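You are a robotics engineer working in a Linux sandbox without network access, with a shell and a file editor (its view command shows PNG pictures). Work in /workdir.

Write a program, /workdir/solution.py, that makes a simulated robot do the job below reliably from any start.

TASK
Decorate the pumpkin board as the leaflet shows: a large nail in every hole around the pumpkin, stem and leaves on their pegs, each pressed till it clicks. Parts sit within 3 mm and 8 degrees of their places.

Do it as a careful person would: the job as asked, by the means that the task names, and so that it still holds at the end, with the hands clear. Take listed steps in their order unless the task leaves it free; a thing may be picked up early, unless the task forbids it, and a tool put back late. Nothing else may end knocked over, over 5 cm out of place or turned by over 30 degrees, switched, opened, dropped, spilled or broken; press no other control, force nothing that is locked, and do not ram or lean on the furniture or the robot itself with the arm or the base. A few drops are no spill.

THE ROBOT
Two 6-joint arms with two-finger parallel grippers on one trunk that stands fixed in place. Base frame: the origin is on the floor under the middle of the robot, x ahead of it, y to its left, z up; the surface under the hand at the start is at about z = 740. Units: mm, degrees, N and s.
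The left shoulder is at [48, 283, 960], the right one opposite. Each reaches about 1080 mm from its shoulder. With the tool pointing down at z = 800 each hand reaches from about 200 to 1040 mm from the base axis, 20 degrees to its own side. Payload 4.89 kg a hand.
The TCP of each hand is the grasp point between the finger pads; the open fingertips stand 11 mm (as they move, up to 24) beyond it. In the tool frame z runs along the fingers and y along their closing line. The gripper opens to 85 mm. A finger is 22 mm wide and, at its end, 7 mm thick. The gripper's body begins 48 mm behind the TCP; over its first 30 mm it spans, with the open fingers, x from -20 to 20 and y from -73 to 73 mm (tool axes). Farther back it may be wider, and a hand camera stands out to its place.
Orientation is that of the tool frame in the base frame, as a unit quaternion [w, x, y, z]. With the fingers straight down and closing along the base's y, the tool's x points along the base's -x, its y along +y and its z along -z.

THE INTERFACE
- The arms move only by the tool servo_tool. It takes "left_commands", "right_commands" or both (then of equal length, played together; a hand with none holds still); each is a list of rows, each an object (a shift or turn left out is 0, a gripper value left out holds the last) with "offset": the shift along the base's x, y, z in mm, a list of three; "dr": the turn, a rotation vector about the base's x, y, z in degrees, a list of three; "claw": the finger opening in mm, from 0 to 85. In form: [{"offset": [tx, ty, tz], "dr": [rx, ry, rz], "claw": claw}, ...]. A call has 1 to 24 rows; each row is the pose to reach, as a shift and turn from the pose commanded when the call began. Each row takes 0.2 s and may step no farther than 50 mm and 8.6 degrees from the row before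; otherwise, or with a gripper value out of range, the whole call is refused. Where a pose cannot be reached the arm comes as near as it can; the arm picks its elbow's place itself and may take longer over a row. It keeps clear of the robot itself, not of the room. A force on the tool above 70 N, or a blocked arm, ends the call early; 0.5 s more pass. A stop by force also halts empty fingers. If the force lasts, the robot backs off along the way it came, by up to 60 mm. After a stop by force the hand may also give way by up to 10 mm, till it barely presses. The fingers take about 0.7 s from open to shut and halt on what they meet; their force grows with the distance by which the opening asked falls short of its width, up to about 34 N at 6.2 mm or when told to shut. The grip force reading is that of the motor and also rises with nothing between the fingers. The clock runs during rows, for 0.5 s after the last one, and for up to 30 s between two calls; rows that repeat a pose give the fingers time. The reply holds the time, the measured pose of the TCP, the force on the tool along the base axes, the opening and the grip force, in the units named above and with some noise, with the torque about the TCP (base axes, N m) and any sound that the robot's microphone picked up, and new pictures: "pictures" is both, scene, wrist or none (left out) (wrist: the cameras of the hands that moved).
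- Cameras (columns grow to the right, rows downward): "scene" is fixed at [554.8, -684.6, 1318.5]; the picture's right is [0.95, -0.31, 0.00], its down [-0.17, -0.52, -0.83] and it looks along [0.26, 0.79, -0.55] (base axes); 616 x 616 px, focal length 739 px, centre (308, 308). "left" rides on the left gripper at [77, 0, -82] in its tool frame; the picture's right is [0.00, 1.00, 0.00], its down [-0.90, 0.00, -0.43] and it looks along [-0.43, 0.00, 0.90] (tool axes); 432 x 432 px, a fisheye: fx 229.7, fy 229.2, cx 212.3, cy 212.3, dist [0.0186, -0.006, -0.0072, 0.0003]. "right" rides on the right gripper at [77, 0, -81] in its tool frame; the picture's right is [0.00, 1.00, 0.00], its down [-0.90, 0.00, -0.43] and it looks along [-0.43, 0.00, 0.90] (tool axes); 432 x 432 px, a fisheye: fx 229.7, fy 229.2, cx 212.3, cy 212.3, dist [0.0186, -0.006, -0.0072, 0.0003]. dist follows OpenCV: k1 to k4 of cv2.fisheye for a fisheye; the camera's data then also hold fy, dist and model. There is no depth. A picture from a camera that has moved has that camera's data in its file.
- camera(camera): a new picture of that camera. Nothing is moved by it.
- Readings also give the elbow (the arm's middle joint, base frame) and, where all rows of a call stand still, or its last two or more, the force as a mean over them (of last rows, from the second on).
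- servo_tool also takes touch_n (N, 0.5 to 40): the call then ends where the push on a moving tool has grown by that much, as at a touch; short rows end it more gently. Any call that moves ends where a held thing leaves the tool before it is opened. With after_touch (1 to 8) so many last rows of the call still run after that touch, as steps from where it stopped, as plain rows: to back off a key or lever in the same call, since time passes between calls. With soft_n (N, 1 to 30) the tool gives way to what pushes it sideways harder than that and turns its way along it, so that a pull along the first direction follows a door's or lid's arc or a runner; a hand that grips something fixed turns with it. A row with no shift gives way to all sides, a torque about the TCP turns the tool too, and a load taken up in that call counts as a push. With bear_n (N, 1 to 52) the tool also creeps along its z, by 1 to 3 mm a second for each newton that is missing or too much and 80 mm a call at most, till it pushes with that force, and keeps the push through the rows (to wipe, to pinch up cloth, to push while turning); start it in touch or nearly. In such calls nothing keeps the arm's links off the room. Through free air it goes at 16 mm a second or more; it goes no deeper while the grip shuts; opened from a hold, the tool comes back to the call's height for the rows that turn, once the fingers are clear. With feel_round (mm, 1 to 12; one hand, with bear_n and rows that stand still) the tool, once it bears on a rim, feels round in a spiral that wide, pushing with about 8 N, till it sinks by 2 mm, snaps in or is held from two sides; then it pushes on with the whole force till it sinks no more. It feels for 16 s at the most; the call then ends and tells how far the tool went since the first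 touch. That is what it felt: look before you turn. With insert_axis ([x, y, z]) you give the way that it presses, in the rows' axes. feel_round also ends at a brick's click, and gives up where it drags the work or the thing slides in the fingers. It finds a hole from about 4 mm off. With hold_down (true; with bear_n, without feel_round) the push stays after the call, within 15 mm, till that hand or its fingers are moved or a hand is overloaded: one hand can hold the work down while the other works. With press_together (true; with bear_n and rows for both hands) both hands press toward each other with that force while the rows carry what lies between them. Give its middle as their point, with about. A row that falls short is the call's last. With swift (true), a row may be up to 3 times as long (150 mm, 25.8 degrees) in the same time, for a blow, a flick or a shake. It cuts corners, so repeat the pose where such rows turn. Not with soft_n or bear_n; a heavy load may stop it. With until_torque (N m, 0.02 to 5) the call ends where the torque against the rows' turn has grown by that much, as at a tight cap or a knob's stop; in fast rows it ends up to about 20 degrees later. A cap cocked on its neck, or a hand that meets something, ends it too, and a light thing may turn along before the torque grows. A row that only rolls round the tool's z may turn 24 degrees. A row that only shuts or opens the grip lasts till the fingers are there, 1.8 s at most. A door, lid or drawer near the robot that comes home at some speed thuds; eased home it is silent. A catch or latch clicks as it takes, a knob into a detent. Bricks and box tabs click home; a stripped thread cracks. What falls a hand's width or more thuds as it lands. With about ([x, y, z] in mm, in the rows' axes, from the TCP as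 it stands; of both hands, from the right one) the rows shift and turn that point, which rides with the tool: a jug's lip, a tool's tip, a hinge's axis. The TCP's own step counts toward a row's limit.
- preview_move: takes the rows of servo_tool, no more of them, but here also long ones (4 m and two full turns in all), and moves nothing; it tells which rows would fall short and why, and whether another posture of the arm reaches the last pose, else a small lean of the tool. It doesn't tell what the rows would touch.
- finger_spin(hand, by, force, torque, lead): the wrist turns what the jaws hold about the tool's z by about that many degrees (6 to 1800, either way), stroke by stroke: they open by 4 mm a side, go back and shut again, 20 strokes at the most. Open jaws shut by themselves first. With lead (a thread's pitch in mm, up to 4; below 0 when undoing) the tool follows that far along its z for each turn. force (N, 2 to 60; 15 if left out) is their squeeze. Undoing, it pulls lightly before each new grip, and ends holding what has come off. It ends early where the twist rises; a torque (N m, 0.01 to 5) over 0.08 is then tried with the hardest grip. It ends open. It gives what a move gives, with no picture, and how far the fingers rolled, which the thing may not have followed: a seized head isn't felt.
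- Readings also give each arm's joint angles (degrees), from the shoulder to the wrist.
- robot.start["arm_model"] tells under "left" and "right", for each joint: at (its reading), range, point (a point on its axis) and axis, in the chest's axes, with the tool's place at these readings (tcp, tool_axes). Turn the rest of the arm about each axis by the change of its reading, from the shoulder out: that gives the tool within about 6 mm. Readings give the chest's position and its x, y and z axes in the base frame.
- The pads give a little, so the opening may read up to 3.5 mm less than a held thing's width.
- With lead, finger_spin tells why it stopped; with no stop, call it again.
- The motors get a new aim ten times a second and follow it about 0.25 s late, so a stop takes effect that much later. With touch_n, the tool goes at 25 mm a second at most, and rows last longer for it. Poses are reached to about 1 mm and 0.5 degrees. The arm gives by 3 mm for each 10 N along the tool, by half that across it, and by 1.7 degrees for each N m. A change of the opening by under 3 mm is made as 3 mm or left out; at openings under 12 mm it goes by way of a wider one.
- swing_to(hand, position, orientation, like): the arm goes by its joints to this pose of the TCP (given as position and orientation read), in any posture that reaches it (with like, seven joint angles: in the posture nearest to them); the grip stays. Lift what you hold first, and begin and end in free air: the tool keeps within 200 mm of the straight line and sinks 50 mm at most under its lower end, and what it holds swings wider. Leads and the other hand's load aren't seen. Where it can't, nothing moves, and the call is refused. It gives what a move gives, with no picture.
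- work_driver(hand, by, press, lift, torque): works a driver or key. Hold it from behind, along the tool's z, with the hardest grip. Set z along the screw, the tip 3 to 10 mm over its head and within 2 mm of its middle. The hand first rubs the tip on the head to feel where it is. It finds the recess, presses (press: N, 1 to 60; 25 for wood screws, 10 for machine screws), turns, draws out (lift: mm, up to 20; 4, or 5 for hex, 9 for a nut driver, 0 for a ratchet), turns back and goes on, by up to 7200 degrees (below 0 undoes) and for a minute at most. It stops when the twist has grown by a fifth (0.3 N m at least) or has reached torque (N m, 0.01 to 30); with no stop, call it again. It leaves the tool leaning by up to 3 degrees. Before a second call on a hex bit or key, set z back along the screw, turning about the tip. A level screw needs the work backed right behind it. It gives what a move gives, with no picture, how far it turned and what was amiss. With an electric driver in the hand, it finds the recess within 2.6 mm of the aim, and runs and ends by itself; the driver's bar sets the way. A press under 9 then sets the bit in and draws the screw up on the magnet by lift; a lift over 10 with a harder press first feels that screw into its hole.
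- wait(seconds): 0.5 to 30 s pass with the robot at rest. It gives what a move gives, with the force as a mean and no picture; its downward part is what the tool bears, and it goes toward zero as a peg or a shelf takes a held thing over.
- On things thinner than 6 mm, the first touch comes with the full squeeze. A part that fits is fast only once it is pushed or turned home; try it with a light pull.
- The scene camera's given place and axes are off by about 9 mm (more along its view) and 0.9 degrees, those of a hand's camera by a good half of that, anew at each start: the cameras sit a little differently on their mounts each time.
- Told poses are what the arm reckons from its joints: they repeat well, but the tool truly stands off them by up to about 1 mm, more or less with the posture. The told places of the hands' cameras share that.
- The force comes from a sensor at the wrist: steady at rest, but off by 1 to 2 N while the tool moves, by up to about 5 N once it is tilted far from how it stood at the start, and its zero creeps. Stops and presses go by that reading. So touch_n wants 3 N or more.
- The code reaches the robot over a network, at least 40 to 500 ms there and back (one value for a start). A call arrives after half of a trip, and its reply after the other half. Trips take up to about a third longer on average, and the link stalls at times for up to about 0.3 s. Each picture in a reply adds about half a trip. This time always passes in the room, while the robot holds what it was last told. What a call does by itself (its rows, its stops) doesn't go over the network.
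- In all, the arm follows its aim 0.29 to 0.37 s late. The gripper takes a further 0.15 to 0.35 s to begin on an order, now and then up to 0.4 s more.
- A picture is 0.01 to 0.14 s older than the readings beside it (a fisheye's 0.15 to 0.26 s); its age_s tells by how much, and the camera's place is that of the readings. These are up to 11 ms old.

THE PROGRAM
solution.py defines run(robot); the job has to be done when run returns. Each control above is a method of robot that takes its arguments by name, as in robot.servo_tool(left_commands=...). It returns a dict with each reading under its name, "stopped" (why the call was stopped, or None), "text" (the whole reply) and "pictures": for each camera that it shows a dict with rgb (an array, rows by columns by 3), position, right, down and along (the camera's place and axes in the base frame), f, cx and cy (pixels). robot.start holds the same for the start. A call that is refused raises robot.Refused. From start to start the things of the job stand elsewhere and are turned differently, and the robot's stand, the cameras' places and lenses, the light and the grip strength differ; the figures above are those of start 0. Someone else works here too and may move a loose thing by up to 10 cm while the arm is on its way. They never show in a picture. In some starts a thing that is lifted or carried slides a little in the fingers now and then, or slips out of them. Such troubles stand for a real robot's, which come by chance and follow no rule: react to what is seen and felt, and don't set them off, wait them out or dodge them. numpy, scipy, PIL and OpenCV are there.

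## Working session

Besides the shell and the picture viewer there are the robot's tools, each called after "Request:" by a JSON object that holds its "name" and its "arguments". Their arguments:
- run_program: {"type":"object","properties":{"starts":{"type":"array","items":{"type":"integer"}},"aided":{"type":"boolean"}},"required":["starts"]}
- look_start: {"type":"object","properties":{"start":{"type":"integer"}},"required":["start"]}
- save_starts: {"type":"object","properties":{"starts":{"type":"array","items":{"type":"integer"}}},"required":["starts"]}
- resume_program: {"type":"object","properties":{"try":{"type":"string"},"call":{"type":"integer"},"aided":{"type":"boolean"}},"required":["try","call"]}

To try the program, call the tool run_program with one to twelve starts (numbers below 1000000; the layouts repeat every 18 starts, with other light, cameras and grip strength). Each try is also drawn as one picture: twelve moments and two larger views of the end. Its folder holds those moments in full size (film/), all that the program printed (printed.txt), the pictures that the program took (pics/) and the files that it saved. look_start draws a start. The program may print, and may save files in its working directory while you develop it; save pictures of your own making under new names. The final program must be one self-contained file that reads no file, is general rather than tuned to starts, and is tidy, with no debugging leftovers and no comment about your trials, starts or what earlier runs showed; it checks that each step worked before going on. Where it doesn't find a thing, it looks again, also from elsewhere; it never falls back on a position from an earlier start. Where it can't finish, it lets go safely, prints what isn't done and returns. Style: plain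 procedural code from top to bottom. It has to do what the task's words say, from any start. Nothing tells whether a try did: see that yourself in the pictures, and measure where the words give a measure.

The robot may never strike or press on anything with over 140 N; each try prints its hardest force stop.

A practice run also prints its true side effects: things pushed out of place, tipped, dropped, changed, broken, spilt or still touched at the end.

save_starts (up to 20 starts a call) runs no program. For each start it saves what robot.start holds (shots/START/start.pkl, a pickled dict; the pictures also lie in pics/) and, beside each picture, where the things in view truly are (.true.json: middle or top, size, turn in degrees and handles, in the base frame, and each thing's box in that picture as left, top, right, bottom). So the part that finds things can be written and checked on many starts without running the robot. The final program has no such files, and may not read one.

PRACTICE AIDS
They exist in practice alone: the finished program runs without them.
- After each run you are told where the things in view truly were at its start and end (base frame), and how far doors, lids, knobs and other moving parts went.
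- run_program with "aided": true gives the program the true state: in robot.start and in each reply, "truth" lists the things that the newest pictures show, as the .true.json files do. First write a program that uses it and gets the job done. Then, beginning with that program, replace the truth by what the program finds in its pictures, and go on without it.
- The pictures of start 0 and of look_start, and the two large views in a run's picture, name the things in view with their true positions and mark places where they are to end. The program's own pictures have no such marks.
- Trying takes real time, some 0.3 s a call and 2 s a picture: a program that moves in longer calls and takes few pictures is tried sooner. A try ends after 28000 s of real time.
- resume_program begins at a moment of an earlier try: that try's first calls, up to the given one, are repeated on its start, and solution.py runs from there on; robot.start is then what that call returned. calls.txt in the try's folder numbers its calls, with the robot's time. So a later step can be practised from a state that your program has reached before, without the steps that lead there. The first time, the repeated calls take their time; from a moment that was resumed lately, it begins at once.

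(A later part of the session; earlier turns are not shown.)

Request:
{"name": "run_program", "arguments": {"starts": [137,139,140,143,156,159], "aided": false}}

```text
start 137: the program ran to its end; ended at 1752 s after 834 calls; force stops 0; side effects: none; picture: runs/041_start137/film.png
truly, at the start (base frame, mm): drilled pumpkin board middle [810.0, 25.0, 753.0], turned -90.0 degrees; large nail middle [644.0, 288.0, 743.0], turned -126.0 degrees; large nail middle [885.0, 223.0, 743.0], turned -78.0 degrees; large nail middle [840.0, 292.0, 743.0], turned -106.0 degrees; large nail middle [719.0, 339.0, 743.0], turned 89.0 degrees; large nail middle [589.0, 171.0, 743.0], turned 129.0 degrees; large nail middle [529.0, 162.0, 743.0], turned -155.0 degrees; large nail middle [625.0, 53.0, 743.0], turned 145.0 degrees; large nail middle [678.0, 185.0, 743.0], turned 107.0 degrees; large nail middle [824.0, -236.0, 743.0], turned 160.0 degrees; large nail middle [570.0, -30.0, 743.0], turned 53.0 degrees; large nail middle [586.0, -198.0, 743.0], turned 180.0 degrees; large nail middle [662.0, -75.0, 743.0], turned 158.0 degrees; large nail middle [842.0, -215.0, 743.0], turned 26.0 degrees; large nail middle [949.0, -268.0, 743.0], turned 50.0 degrees; large nail middle [888.0, -282.0, 743.0], turned -179.0 degrees
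truly, at the end (base frame, mm): drilled pumpkin board middle [810.0, 25.0, 753.0], turned -90.0 degrees; large nail middle [735.0, 104.0, 766.0], turned 135.0 degrees; large nail middle [766.0, -68.0, 766.0], turned 136.0 degrees; large nail middle [717.0, 76.0, 766.0], turned 146.0 degrees; large nail middle [864.0, 52.0, 766.0], turned -166.0 degrees; large nail middle [715.0, 44.0, 766.0], turned -165.0 degrees; large nail middle [765.0, 121.0, 766.0], turned 125.0 degrees; large nail middle [854.0, -34.0, 766.0], turned -176.0 degrees; large nail middle [799.0, -72.0, 766.0], turned -176.0 degrees; large nail middle [715.0, 10.0, 766.0], turned -174.0 degrees; large nail middle [721.0, -22.0, 766.0], turned -154.0 degrees; large nail middle [799.0, 122.0, 766.0], turned 75.0 degrees; large nail middle [830.0, -59.0, 766.0], turned -174.0 degrees; large nail middle [863.0, -2.0, 766.0], turned -144.0 degrees; large nail middle [736.0, -51.0, 766.0], turned -173.0 degrees; large nail middle [855.0, 85.0, 766.0], turned -114.0 degrees
Done: every part and nail has clicked home.

start 139: the program ran to its end; ended at 4793 s after 1972 calls; force stops 0; side effects: none; picture: runs/041_start139/film.png
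truly, at the start (base frame, mm): drilled pumpkin board middle [810.0, 25.0, 753.0], turned -90.0 degrees; large nail middle [773.0, 369.0, 743.0], turned 81.0 degrees; large nail middle [611.0, 122.0, 743.0], turned 120.0 degrees; large nail middle [625.0, -4.0, 743.0], turned -6.0 degrees; large nail middle [781.0, 295.0, 743.0], turned 104.0 degrees; large nail middle [632.0, 257.0, 743.0], turned 65.0 degrees; large nail middle [719.0, 178.0, 743.0], turned 43.0 degrees; large nail middle [676.0, 300.0, 743.0], turned 88.0 degrees; large nail middle [669.0, -20.0, 743.0], turned 139.0 degrees; large nail middle [982.0, -265.0, 743.0], turned 58.0 degrees; large nail middle [592.0, -194.0, 743.0], turned 139.0 degrees; large nail middle [663.0, -58.0, 743.0], turned 106.0 degrees; large nail middle [619.0, 157.0, 743.0], turned 53.0 degrees; large nail middle [704.0, -121.0, 743.0], turned 122.0 degrees; large nail middle [586.0, 26.0, 743.0], turned 143.0 degrees; large nail middle [625.0, -141.0, 743.0], turned -157.0 degrees
truly, at the end (base frame, mm): drilled pumpkin board middle [810.0, 25.0, 753.0], turned -90.0 degrees; large nail middle [829.0, 107.0, 766.0], turned 46.0 degrees; large nail middle [736.0, -51.0, 766.0], turned 135.0 degrees; large nail middle [766.0, -68.0, 766.0], turned 161.0 degrees; large nail middle [855.0, 85.0, 766.0], turned -165.0 degrees; large nail middle [717.0, 76.0, 766.0], turned 175.0 degrees; large nail middle [830.0, -59.0, 766.0], turned 174.0 degrees; large nail middle [735.0, 104.0, 766.0], turned 153.0 degrees; large nail middle [863.0, -2.0, 766.0], turned 176.0 degrees; large nail middle [799.0, 122.0, 766.0], turned -76.0 degrees; large nail middle [765.0, 121.0, 766.0], turned -136.0 degrees; large nail middle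 [854.0, -34.0, 766.0], turned -164.0 degrees; large nail middle [721.0, -22.0, 766.0], turned 175.0 degrees; large nail middle [799.0, -72.0, 766.0], turned 144.0 degrees; large nail middle [715.0, 44.0, 766.0], turned -37.0 degrees; large nail middle [715.0, 10.0, 766.0], turned 145.0 degrees
nail 7: it slipped out of the left hand
nail 10: it slipped out of the left hand
nail 13: it slipped out of the right hand
Not done: nail 16

start 140: the program ran to its end; ended at 1951 s after 909 calls; force stops 0; side effects: none; picture: runs/041_start140/film.png
truly, at the start (base frame, mm): drilled pumpkin board middle [810.0, 25.0, 753.0], turned -90.0 degrees; large nail middle [863.0, 218.0, 743.0], turned -15.0 degrees; large nail middle [720.0, 339.0, 743.0], turned 45.0 degrees; large nail middle [905.0, 216.0, 743.0], turned 161.0 degrees; large nail middle [781.0, 320.0, 743.0], turned 132.0 degrees; large nail middle [633.0, 213.0, 743.0], turned -14.0 degrees; large nail middle [852.0, 318.0, 743.0], turned 109.0 degrees; large nail middle [639.0, 139.0, 743.0], turned 98.0 degrees; large nail middle [593.0, 293.0, 743.0], turned -24.0 degrees; large nail middle [800.0, -135.0, 743.0], turned -83.0 degrees; large nail middle [617.0, -231.0, 743.0], turned 173.0 degrees; large nail middle [556.0, 41.0, 743.0], turned 107.0 degrees; large nail middle [608.0, -63.0, 743.0], turned 119.0 degrees; large nail middle [868.0, -158.0, 743.0], turned -88.0 degrees; large nail middle [645.0, 42.0, 743.0], turned -127.0 degrees; large nail middle [959.0, -96.0, 743.0], turned -63.0 degrees
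truly, at the end (base frame, mm): drilled pumpkin board middle [810.0, 25.0, 753.0], turned -90.0 degrees; large nail middle [800.0, -72.0, 766.0], turned 175.0 degrees; large nail middle [855.0, 85.0, 766.0], turned -104.0 degrees; large nail middle [765.0, 121.0, 766.0], turned -167.0 degrees; large nail middle [864.0, 52.0, 766.0], turned -165.0 degrees; large nail middle [863.0, -2.0, 766.0], turned 143.0 degrees; large nail middle [830.0, 107.0, 766.0], turned -96.0 degrees; large nail middle [715.0, 10.0, 766.0], turned 177.0 degrees; large nail middle [799.0, 122.0, 766.0], turned -45.0 degrees; large nail middle [854.0, -34.0, 766.0], turned 155.0 degrees; large nail middle [831.0, -59.0, 766.0], turned -145.0 degrees; curly stem middle [897.0, 33.0, 764.0], turned -91.0 degrees; thick green leaf middle [897.0, -29.0, 764.0], turned -90.0 degrees; thick yellow leaf middle [893.0, 93.0, 764.0], turned -89.0 degrees; curved rib middle [683.0, -481.0, 822.0], turned 90.0 degrees; green leaf pair middle [678.0, -350.0, 758.0], turned -90.0 degrees
nail 3: it slipped out of the right hand
nail 5: it slipped out of the left hand
nail 12: the nail has slipped
nail 12: it slipped out of the left hand
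nail 13: it slipped out of the left hand
Done: every part and nail has clicked home.

start 143: the program ran to its end; ended at 1768 s after 824 calls; force stops 0; side effects: none; picture: runs/041_start143/film.png
truly, at the start (base frame, mm): drilled pumpkin board middle [810.0, 25.0, 753.0], turned -90.0 degrees; large nail middle [736.0, 353.0, 743.0], turned 20.0 degrees; large nail middle [588.0, 20.0, 743.0], turned 93.0 degrees; large nail middle [786.0, 330.0, 743.0], turned 175.0 degrees; large nail middle [612.0, 207.0, 743.0], turned 82.0 degrees; large nail middle [691.0, 184.0, 743.0], turned 86.0 degrees; large nail middle [878.0, 312.0, 743.0], turned 176.0 degrees; large nail middle [1018.0, 305.0, 743.0], turned -60.0 degrees; large nail middle [598.0, 274.0, 743.0], turned 82.0 degrees; large nail middle [887.0, -220.0, 743.0], turned 101.0 degrees; large nail middle [642.0, -166.0, 743.0], turned 37.0 degrees; large nail middle [617.0, -28.0, 743.0], turned 97.0 degrees; large nail middle [760.0, -252.0, 743.0], turned -114.0 degrees; large nail middle [894.0, -144.0, 743.0], turned -95.0 degrees; large nail middle [616.0, -110.0, 743.0], turned -133.0 degrees; large nail middle [584.0, 110.0, 743.0], turned -147.0 degrees
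truly, at the end (base frame, mm): drilled pumpkin board middle [810.0, 25.0, 753.0], turned -90.0 degrees; large nail middle [799.0, 122.0, 766.0], turned 116.0 degrees; large nail middle [831.0, -60.0, 766.0], turned 176.0 degrees; large nail middle [736.0, 104.0, 766.0], turned 161.0 degrees; large nail middle [715.0, 10.0, 766.0], turned -165.0 degrees; large nail middle [854.0, -35.0, 766.0], turned 165.0 degrees; large nail middle [718.0, 76.0, 766.0], turned 175.0 degrees; large nail middle [855.0, 84.0, 766.0], turned -104.0 degrees; large nail middle [765.0, 121.0, 766.0], turned 125.0 degrees; large nail middle [721.0, -22.0, 766.0], turned 176.0 degrees; large nail middle [736.0, -52.0, 766.0], turned -145.0 degrees; large nail middle [863.0, -3.0, 766.0], turned 175.0 degrees; large nail middle [716.0, 44.0, 766.0], turned -165.0 degrees; large nail middle [865.0, 52.0, 766.0], turned -114.0 degrees; large nail middle [800.0, -72.0, 766.0], turned -145.0 degrees; large nail middle [766.0, -68.0, 766.0], turned -145.0 degrees
nail 1: it slipped out of the right hand
Done: every part and nail has clicked home.

start 156: the program ran to its end; ended at 2166 s after 974 calls; force stops 0; side effects: none; picture: runs/041_start156/film.png
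truly, at the start (base frame, mm): drilled pumpkin board middle [810.0, 25.0, 753.0], turned -90.0 degrees; large nail middle [958.0, 106.0, 743.0], turned -100.0 degrees; large nail middle [639.0, -70.0, 743.0], turned -88.0 degrees; large nail middle [635.0, 232.0, 743.0], turned 88.0 degrees; large nail middle [817.0, 308.0, 743.0], turned 94.0 degrees; large nail middle [516.0, 193.0, 743.0], turned -143.0 degrees; large nail middle [635.0, 138.0, 743.0], turned 154.0 degrees; large nail middle [720.0, 248.0, 767.0], turned 66.0 degrees; large nail middle [792.0, 368.0, 743.0], turned 136.0 degrees; large nail middle [526.0, -12.0, 743.0], turned -146.0 degrees; large nail middle [676.0, -259.0, 743.0], turned -98.0 degrees; large nail middle [800.0, -242.0, 743.0], turned 41.0 degrees; large nail middle [860.0, -132.0, 743.0], turned 99.0 degrees; large nail middle [627.0, -178.0, 743.0], turned 156.0 degrees; large nail middle [545.0, -235.0, 743.0], turned 161.0 degrees; large nail middle [969.0, -252.0, 743.0], turned -4.0 degrees
truly, at the end (base frame, mm): drilled pumpkin board middle [810.0, 25.0, 753.0], turned -90.0 degrees; large nail middle [855.0, 84.0, 766.0], turned 134.0 degrees; large nail middle [854.0, -34.0, 766.0], turned -175.0 degrees; large nail middle [736.0, -51.0, 766.0], turned -176.0 degrees; large nail middle [715.0, 10.0, 766.0], turned 143.0 degrees; large nail middle [765.0, 121.0, 766.0], turned -134.0 degrees; large nail middle [800.0, -72.0, 766.0], turned 146.0 degrees; large nail middle [864.0, 52.0, 766.0], turned -15.0 degrees; large nail middle [799.0, 122.0, 766.0], turned 76.0 degrees; large nail middle [716.0, 44.0, 766.0], turned 145.0 degrees; large nail middle [717.0, 76.0, 766.0], turned 146.0 degrees; large nail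 middle [766.0, -68.0, 766.0], turned -145.0 degrees; large nail middle [863.0, -3.0, 766.0], turned -146.0 degrees; large nail middle [721.0, -22.0, 766.0], turned 175.0 degrees; large nail middle [830.0, 107.0, 766.0], turned -83.0 degrees; large nail middle [736.0, 104.0, 766.0], turned 166.0 degrees
yellow leaf: it slipped out of the right hand
nail 16: it slipped out of the left hand
Done: every part and nail has clicked home.

start 159: the program ran to its end; ended at 5582 s after 2743 calls; force stops 0; side effects: none; picture: runs/041_start159/film.png
truly, at the start (base frame, mm): drilled pumpkin board middle [796.0, 14.0, 753.0], turned -89.0 degrees; large nail middle [869.0, 179.0, 743.0], turned -24.0 degrees; large nail middle [779.0, 354.0, 743.0], turned -180.0 degrees; large nail middle [593.0, 38.0, 743.0], turned -131.0 degrees; large nail middle [772.0, 206.0, 766.0], turned 50.0 degrees; large nail middle [534.0, 253.0, 743.0], turned 26.0 degrees; large nail middle [612.0, -100.0, 743.0], turned -140.0 degrees; large nail middle [718.0, 338.0, 743.0], turned 145.0 degrees; large nail middle [521.0, 193.0, 743.0], turned 137.0 degrees; large nail middle [606.0, 142.0, 743.0], turned -169.0 degrees; large nail middle [724.0, -259.0, 743.0], turned 159.0 degrees; large nail middle [943.0, -178.0, 743.0], turned -67.0 degrees; large nail middle [961.0, -243.0, 743.0], turned -23.0 degrees; large nail middle [596.0, -50.0, 743.0], turned -95.0 degrees; large nail middle [967.0, 20.0, 743.0], turned 53.0 degrees; large nail middle [569.0, -145.0, 743.0], turned 162.0 degrees
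truly, at the end (base frame, mm): drilled pumpkin board middle [790.0, 17.0, 753.0], turned -87.0 degrees; large nail middle [838.0, -39.0, 766.0], turned 167.0 degrees; large nail middle [805.0, 100.0, 766.0], turned 46.0 degrees; large nail middle [786.0, -80.0, 766.0], turned 136.0 degrees; large nail middle [816.0, -66.0, 766.0], turned -4.0 degrees; large nail middle [832.0, 79.0, 766.0], turned -104.0 degrees; large nail middle [721.0, -63.0, 766.0], turned -142.0 degrees; large nail middle [774.0, 113.0, 766.0], turned -73.0 degrees; large nail middle [761.0, 110.0, 761.0], turned 112.0 degrees; large nail middle [704.0, -34.0, 766.0], turned 138.0 degrees; large nail middle [711.0, 92.0, 766.0], turned 135.0 degrees; large nail middle [695.0, 31.0, 766.0], turned -162.0 degrees; large nail middle [740.0, 110.0, 766.0], turned -133.0 degrees; large nail middle [752.0, -78.0, 766.0], turned 166.0 degrees; large nail middle [845.0, -7.0, 766.0], turned -153.0 degrees; large nail middle [695.0, 63.0, 766.0], turned 177.0 degrees
stem: it slipped out of the right hand
nail 13: it slipped out of the left hand
nail 16: it slipped out of the left hand
nail 16: it slipped out of the left hand
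nail 16: it slipped out of the left hand
Not done: nail 16
```

```bash
cd /workdir; ls runs | tail -20; for s in 139 159; do echo == $s; cat runs/041_start$s/printed.txt; ls runs/041_start$s; ls runs/041_start$s/pics | wc -l; done; wc -l src/*; ls dev
```

```text
038_start123
039_start116
040_start118
040_start119
040_start121
040_start122
040_start124
040_start125
040_start127
040_start128
040_start131
040_start134
040_start138
040_start141
041_start137
041_start139
041_start140
041_start143
041_start156
041_start159
== 139
nail 7: it slipped out of the left hand
nail 10: it slipped out of the left hand
nail 13: it slipped out of the right hand
Not done: nail 16
calls.txt
film
film.png
pics
printed.txt
solution.py
1090
== 159
stem: it slipped out of the right hand
nail 13: it slipped out of the left hand
nail 16: it slipped out of the left hand
nail 16: it slipped out of the left hand
nail 16: it slipped out of the left hand
Not done: nail 16
calls.txt
film
film.png
pics
printed.txt
solution.py
1530
    51 src/00_head.py
   152 src/10_geom.py
   157 src/30_board.py
   229 src/40_map.py
   375 src/50_things.py
    82 src/55_propped.py
   171 src/60_plan.py
   202 src/65_grips.py
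   146 src/70_arm.py
   164 src/75_survey.py
   336 src/80_act.py
   116 src/90_run.py
  2181 total
aloft.pkl
b.sh
base_015_start0.pkl
base_015_start11.pkl
base_015_start16.pkl
base_015_start3.pkl
base_015_start6.pkl
cal.pkl
cal1.py
cal2.py
cal7.pkl
cand0.pkl
cand1.pkl
cand10.pkl
cand11.pkl
cand12.pkl
cand13.pkl
cand14.pkl
cand15.pkl
cand16.pkl
cand17.pkl
cand2.pkl
cand3.pkl
cand4.pkl
cand5.pkl
cand6.pkl
cand7.pkl
cand8.pkl
cand9.pkl
conv.py
e1.py
e2.py
e3.py
e4.py
e5.py
e6.py
e7.py
e8.py
e9.py
ed.py
ends.py
final_035.py
final_038.py
final_040.py
g1.py
g2.py
g3.py
g4.py
g5.py
h1.py
h2.py
h3.py
h4.py
h5.py
h6.py
h7.py
h8.py
heldpics.pkl
hook.py
i1.py
i10.py
i11.py
i2.py
i3.py
i4.py
i5.py
i6.py
i7.py
i8.py
i9.py
j1.py
j2.py
j3.py
j4.py
j5.py
j6.py
j7.py
k1.py
k2.py
k3.py
k4.py
k5.py
k6.py
k7.py
k8.py
k9.py
kin.py
lib.py
map0.pkl
map1.pkl
map10.pkl
map11.pkl
map12.pkl
map13.pkl
map14.pkl
map15.pkl
map16.pkl
map17.pkl
map2.pkl
map3.pkl
map4.pkl
map5.pkl
map6.pkl
map7.pkl
map8.pkl
map9.pkl
mk.sh
mkstate.py
mont.py
obs.pkl
off.py
p8.sh
par.sh
par2.sh
patcha.pkl
patchb.pkl
prop.py
r.sh
rect1.py
src_017
src_018
src_019_twohand
src_024
src_034
src_035
src_038
src_040
state34.pkl
state_019_start30.pkl
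state_019_start33.pkl
state_019_start48.pkl
state_021_start35.pkl
state_025_start66.pkl
state_036.pkl
state_116.pkl
strip.py
sum.sh
t.py
t1.py
t10.py
t11.py
t12.py
t13.py
t14.py
t15.py
t16.py
t17.py
t18.py
t19.py
t2.py
t20.py
t3.py
t4.py
t5.py
t6.py
t7.py
t8.py
t9.py
tail.py
tail_116.py
tail_drop.py
tail_hard.py
tail_prop.py
tail_prop2.py
tail_pull.py
tail_res.py
tail_st.py
tail_st2.py
tail_up.py
things0.pkl
things1.pkl
things10.pkl
things11.pkl
things12.pkl
things13.pkl
things14.pkl
things15.pkl
things16.pkl
things17.pkl
things2.pkl
things3.pkl
things4.pkl
things5.pkl
things6.pkl
things7.pkl
things8.pkl
things9.pkl
truth.pkl
u1.py
u2.py
u3.py
u4.py
u5.py
u6.py
u7.py
u8.py
u9.py
vis.py
w1.py
w10.py
w11.py
w12.py
w2.py
w3.py
w4.py
w5.py
w6.py
w7.py
w8.py
w9.py
x1.py
x2.py
x3.py
x4.py
x5.py
x6.py
x7.py
x8.py
x9.py
y0.py
y1.py
y2.py
y3.py
z1.py
```

View /workdir/runs/041_start139/film.png

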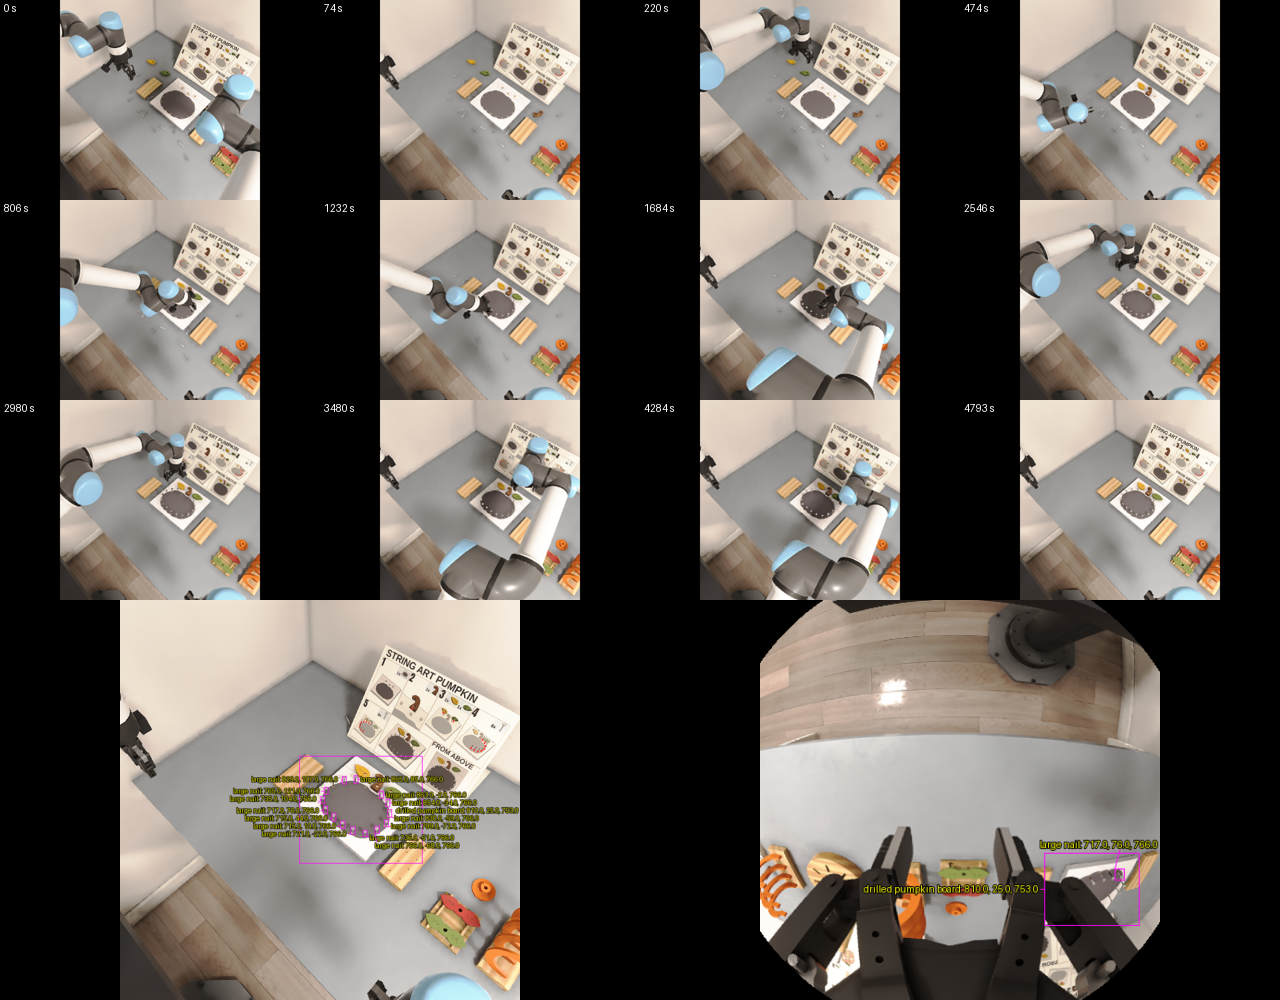

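View /workdir/runs/041_start159/film.png

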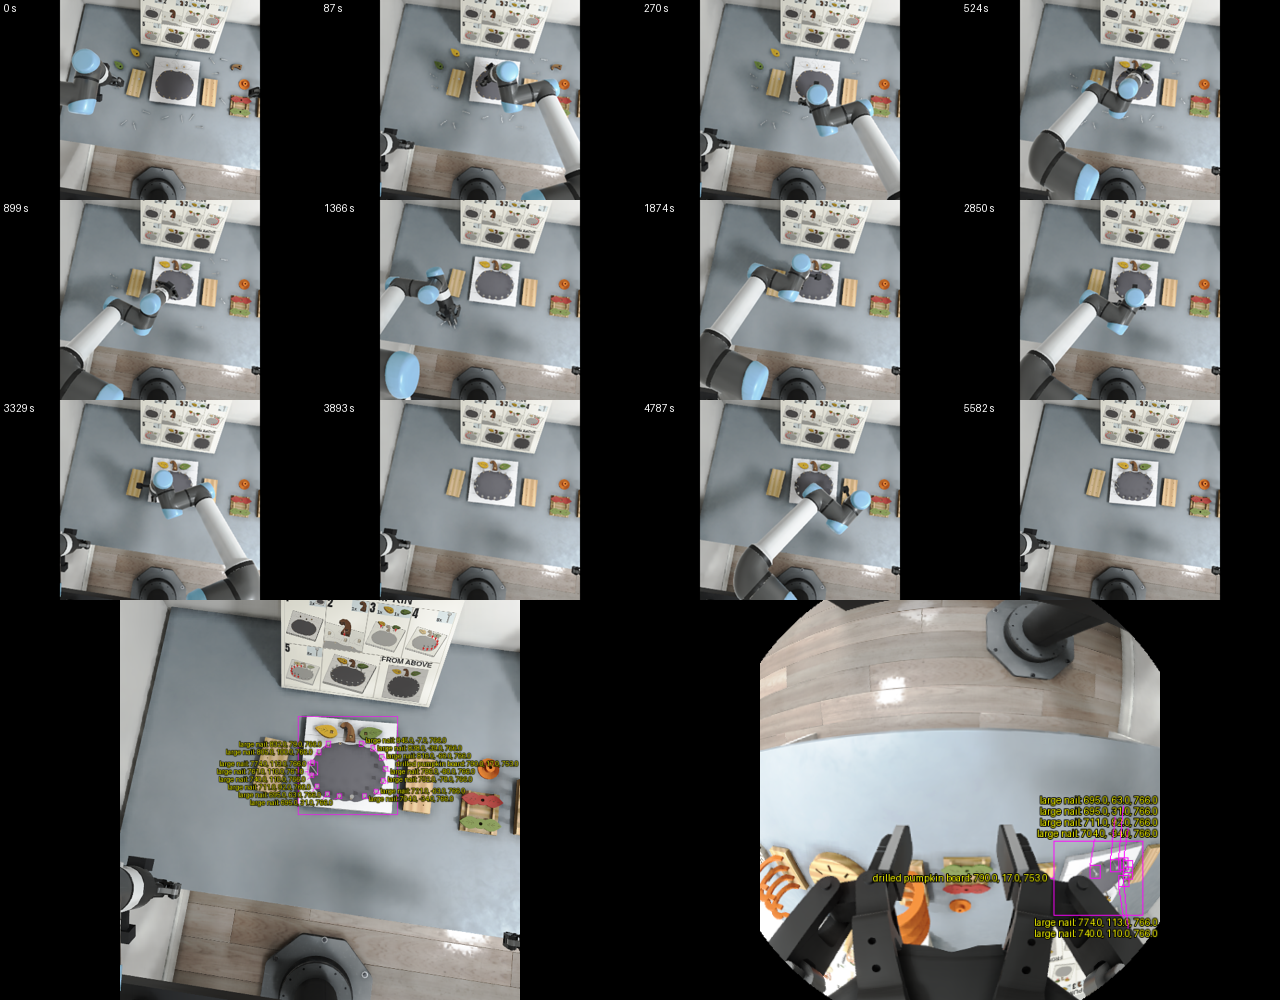

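```bash
cd /workdir; for s in 137 139 140 143 156 159; do stat -c '%y %n' runs/041_start$s/solution.py runs/041_start$s/film.png; done; cat src/90_run.py; cat src/75_survey.py
```

```text
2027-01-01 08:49:48.898244107 +0000 runs/041_start137/solution.py
1970-01-01 00:00:00.000000000 +0000 runs/041_start137/film.png
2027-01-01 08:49:48.748598666 +0000 runs/041_start139/solution.py
1970-01-01 00:00:00.000000000 +0000 runs/041_start139/film.png
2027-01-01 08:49:48.750623676 +0000 runs/041_start140/solution.py
1970-01-01 00:00:00.000000000 +0000 runs/041_start140/film.png
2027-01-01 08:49:57.726841341 +0000 runs/041_start143/solution.py
1970-01-01 00:00:00.000000000 +0000 runs/041_start143/film.png
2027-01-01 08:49:59.079628760 +0000 runs/041_start156/solution.py
1970-01-01 00:00:00.000000000 +0000 runs/041_start156/film.png
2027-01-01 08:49:48.438929034 +0000 runs/041_start159/solution.py
1970-01-01 00:00:00.000000000 +0000 runs/041_start159/film.png


# ---------------------------------------------------------------- the job

GOALS = [*PEGS, *range(len(HOLES))]


def title(goal):
    return goal if goal in PEGS else f'nail {goal + 1}'


def things_for(goal):
    return [thing for thing in S['loose'] if thing['name'] == (goal if goal in PEGS else 'nail')]


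def choose(goal, least):
    """The thing to take next and how, or None. Nails beside the board go first, while it is still bare."""
    def rank(thing):
        handy = 'origin' in thing and not thing['failed']
        distance = np.linalg.norm(thing['pose'][:2] - S['board'][:2])
        return distance / 5000 + 0.2 * len(thing['failed']) - min(thing['score'], SURE) - handy

    for thing in sorted(things_for(goal), key=rank):
        if thing['score'] > least and len(thing['failed']) < 10 * thing['score'] - 2:
            plan = plan_pick(thing, goal)
            if plan:
                return thing, *plan[1:]
            note('no plan', thing['pose'], thing['score'])
    return None


def fetch(goal, thing, hand, grip, direct):
    """Takes the thing, and sets it into its place if the grip allows that."""
    note('GOAL', goal, hand, grip['kind'], grip['tilt'], direct)
    activate(hand)
    S['clicked'] = False
    thing['failed'].append(grip_key(hand, grip))
    if not examine(hand, thing, look_before_grip(hand, thing, grip)):
        return
    room = obstacles(hand, thing, thing['foot'])
    if not can_grip(hand, thing, grip, room, 'tight'):
        note('cannot grip')
        plan = best_grip(thing, goal, {hand: room}, False)
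        if not plan:
            return
        grip, direct = plan[2:]
    if take(hand, thing, grip) and direct:
        (set_part if goal in PEGS else set_nail)(hand, goal)


def check_on(things):
    thing = max(things, key=lambda thing: thing['score'])
    thing['examined'] = True
    examine('left' if thing['pose'][1] > 0 else 'right', thing, [])


def advance(goal):
    """Does the next thing that the goal needs; returns False where nothing is left to try."""
    hand, things = S['active'], things_for(goal)
    unchecked = [thing for thing in things if not thing.get('examined')]
    doubtful = [thing for thing in unchecked if thing['score'] <= SURE]
    if goal in S['set']:
        finish(hand, goal)
    elif S['held']:
        lay_down(hand, goal)
    elif S['search']:
        note('search', S['search'][-1])
        if search_around(hand, S['search'].pop()):
            S['search'] = []
    elif doubtful and sum(thing['score'] > SURE for thing in things) < len(GOALS) - len(S['set']):
        check_on(doubtful)
    elif choice := choose(goal, SURE):
        fetch(goal, *choice)
    elif unchecked:
        check_on(unchecked)
    elif choice := choose(goal, 0.3):
        fetch(goal, *choice)
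    elif S['surveys'].count(len(S['set'])) < 3:
        S['surveys'].append(len(S['set']))
        for hand in HANDS:
            brush_heads(hand)
        survey()
    else:
        return False
    return True


def withdraw():
    if S['held']:
        put_down_here(S['active'])
    for hand in HANDS:
        park(hand)


def run(robot):
    S.update(robot=robot, reading=robot.start, clicked=False, told={}, pose={}, active=None, held=None, loose=[], search=[],
             set=[], done=[], calibrated=[], surveys=[], charted=WALL, mount={hand: np.zeros(6) for hand in HANDS},
             table={hand: 740.0 for hand in HANDS}, table_hue={})
    troubles = (RuntimeError, ValueError, IndexError, cv2.error, robot.Refused)
    for hand in HANDS:
        take_bearings(hand)
    for goal in GOALS:
        for _ in range(150):
            try:
                if goal in S['done'] or not advance(goal):
                    break
            except troubles as trouble:
                print(f'{title(goal)}: {trouble}')
                note('TROUBLE', repr(trouble), traceback.format_exc().split('File')[-1].replace('\n', ' ')[-150:] if not isinstance(trouble, RuntimeError) else '')
    for _ in range(3):
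        try:
            withdraw()
        except troubles as trouble:
            print(trouble)
    missing = [title(goal) for goal in GOALS if goal not in S['done']]
    print('Not done: ' + ', '.join(missing) if missing else 'Done: every part and nail has clicked home.')


# ---------------------------------------------------------------- looking over the table

HIGH_VIEWS = {'right': ((650, -50, 270, 0), (650, -280, 270, 0), (650, -480, 270, 0), (560, -520, 420, 0),
                        (700, -680, 420, 0), (760, -480, 420, 0), (720, -300, 420, 0), (850, -50, 270, 0),
                        (850, -280, 270, 0), (850, -480, 270, 0), (900, -560, 270, -90), (900, -330, 270, -140)),
              'left': ((650, 350, 270, 0), (650, 130, 270, 0), (850, 130, 270, 0), (850, 350, 270, 0), (900, 300, 270, -140))}
RING_VIEWS = ((10, 0, 190, 0, 0), (20, 0, 105, 0, 0), (-40, 0, 120, 70, -25), (-20, 60, 120, 120, 10),
              (0, -40, 120, -70, -20), (-30, -20, 120, -110, 15))


def within_reach(hand, pose):
    """The pose, drawn back toward the robot as far as the arm needs."""
    poses = np.array([moved(pose, (-back, 0, 0)) for back in range(0, 300, 5)])
    return poses[np.argmax(strain(hand, poses) < 2)]


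def look_from(hand, poses):
    """Pictures from those of the poses that can be got to, if need be higher up."""
    activate(hand)
    room, pics = obstacles(hand), []
    for pose in poses:
        for lift in (0, 40, 90):
            goal = within_reach(hand, raised(np.array(pose, float), lift))
            if is_clear(hand, goal[None], 85, room, 10.0)[0] and travel(hand, goal, 85, room):
                pics.append(look(hand))
                break
    return pics


def look_over(hand, spots, lowest, attitudes=None, opening=85):
    """Pictures from close over the spots, with the hand in one of the attitudes or turned as it suits."""
    activate(hand)
    room, pics = obstacles(hand), []
    for spot in spots:
        handy = [(S['pose'][hand][3] + yaw, tilt, abs(yaw) / 10 + abs(tilt) / 3)
                 for yaw in range(-160, 161, 40) for tilt in (0, 25, -25)]
        poses = islice(viewpoints(hand, spot, attitudes or handy, room, opening, lowest), 5)
        if any(travel(hand, pose, opening, room) for pose in poses):
            pics.append(look(hand))
    return pics


def look_from_high():
    pics = []
    for hand in HANDS:
        activate(hand)
        park(hand)
        for x, y, height, yaw in HIGH_VIEWS[hand]:
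            glide(hand, within_reach(hand, np.array([x, y, S['table'][hand] + height, yaw, 0.0])), 85)
            pics.append(look(hand))
        glide(hand, parked(hand))
        learn_table_hue(hand, [pic for pic in pics if pic['hand'] == hand])
    return pics


def calibrate(hand):
    """Views the board's rings from all sides, to learn how the hand's camera truly sits."""
    pics = []
    for spread in (1.0, 0.5):
        pics += look_from(hand, [(S['board'][0] + dx, S['board'][1] + SIDE[hand] * dy, S['table'][hand] + height,
                                  SIDE[hand] * yaw * spread, tilt) for dx, dy, height, yaw, tilt in RING_VIEWS])
        pose = adjust_mount(hand, pics, S['board'])
        if pose is not None:
            S['board'] = pose
            S['calibrated'].append(hand)
            return pics
    raise RuntimeError(f'the {hand} camera did not make out the holes')


def follow_board(pic, fit=track_board):
    """Takes the board's pose from a close picture; returns whether the picture showed it."""
    pose = fit(pic, S['board'], [k for k in range(len(HOLES)) if k not in S['set']])
    if pose is not None:
        S['board'] = pose
    return pose is not None


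def find_board(hand):
    """Looks at the board from above and finds its pose anew."""
    for dx, dy, height in ((-20, 0, 170), (-40, 40, 240), (-30, -40, 200), (0, 0, 140)):
        middle = placed(S['board'], PUMPKIN_MIDDLE)
        for pic in look_from(hand, [(middle[0] + dx, middle[1] + dy, S['table'][hand] + height, 0, 10)]):
            if follow_board(pic):
                return
            rough, score = search_board([pic], middle, 130, np.arange(0, 360, 6.0))
            if score > 0.6:
                S['board'] = rough
    raise RuntimeError('the board is not to be seen')


def remember(found):
    """Adds a thing to the known loose ones, or freshens its record; returns whether it is new and sure."""
    known = [thing for thing in S['loose'] if thing['name'] == found['name']
             and (found['name'] != 'nail' or same_nail(found['pose'], thing['pose']))]
    if not known:
        known = [dict(score=0.0, failed=[])]
        S['loose'] += known
    thing = max(known, key=lambda thing: thing['score'])
    news = found['score'] > SURE >= thing['score']
    if found['score'] >= thing['score']:
        thing.update(found)
    return news


def forget(thing):
    """The thing is no longer there; its record stays for the grips that have failed at its place."""
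    thing.update(score=0.0, examined=True)


def add_things(pics, part_points, nail_points):
    """Remembers what the pictures show; returns whether any of it is new and sure."""
    news = False
    for name in PEGS:
        part = name not in S['set'] and find_part(name, pics, part_points)
        if part:
            paint(S['others'], placed(part['pose'], part_outline(name)), 0, 14)
            news |= remember(part)
    for nail in find_loose_nails(pics, nail_points):
        news |= remember(nail)
    return news


def search_around(hand, spot):
    """Looks about a spot for what was moved or dropped; returns whether anything new was found."""
    pics = look_over(hand, [spot] + [spot + 75 * along(bearing) for bearing in (45, 135, 225, 315)], 160)
    return bool(pics) and add_things(pics, grid(spot, 190, 2.0), grid(spot, 160, 1.0))


def survey():
    """Maps the table and finds the board and every loose thing; each survey looks from other places."""
    again = len(S['calibrated']) == len(HANDS)
    shift = again * 60 * along(len(S['surveys']) * 125)
    pics = look_from_high()
    if not S['set']:
        S['board'], score = search_board(pics, np.array([760, 50]), 330, np.arange(0, 360, 6.0), 4.0)
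        if score < 0.6:
            raise RuntimeError('the board is not to be seen')
    map_table(pics)
    for pose in S['blocks']:  # A nail may stand anywhere in a block.
        paint(S['others'], placed(pose, BLOCK), BOARD_THICK + NAIL_STANDS)
    for hand in HANDS:
        if hand in S['calibrated']:
            find_board(hand)
        else:
            pics += calibrate(hand)
        lanes = S['left'] + shift[1] - np.array((900, 765, 630) if hand == 'right' else (210, 350, 490))
        z = S['table'][hand] + 145
        poses = [(x + shift[0], y, z, 0, 0) for x, ys in ((600, lanes), (760, lanes[::-1]), (900, lanes)) for y in ys]
        pics += look_from(hand, poses + [(900, y - 50, z + 15, -140, 0) for y in lanes[::-1]])
        for pose, outline in again * slabs():
            points, normals = edge_points(outline, 80)
            spots = placed(pose, points + 25 * normals)
            pics += look_over(hand, spots[SIDE[hand] * (spots[:, 1] - S['board'][1]) >= 0], 125)
    map_table(pics)
    S['charted'], S['loose'] = S['others'], []
    add_things(pics, cells(2), cells(1)[360:1400, 100:900])
    S['loose'] += [dict(nail, failed=[]) for nail in find_standing_nails(pics)]
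    if again:
        steps = [placed(pose, edge_points(outline, 70)[0]) for pose, outline in slabs()]
        propped = find_propped_nails(pics, np.concatenate(steps + [placed(S['board'], list(PEGS.values()))]))
        S['loose'] += [dict(nail, failed=[]) for nail in propped]
    note('SURVEY', [(t['stance'][:2], t['pose'].round().tolist(), round(float(t['score']), 2)) for t in S['loose']])
```

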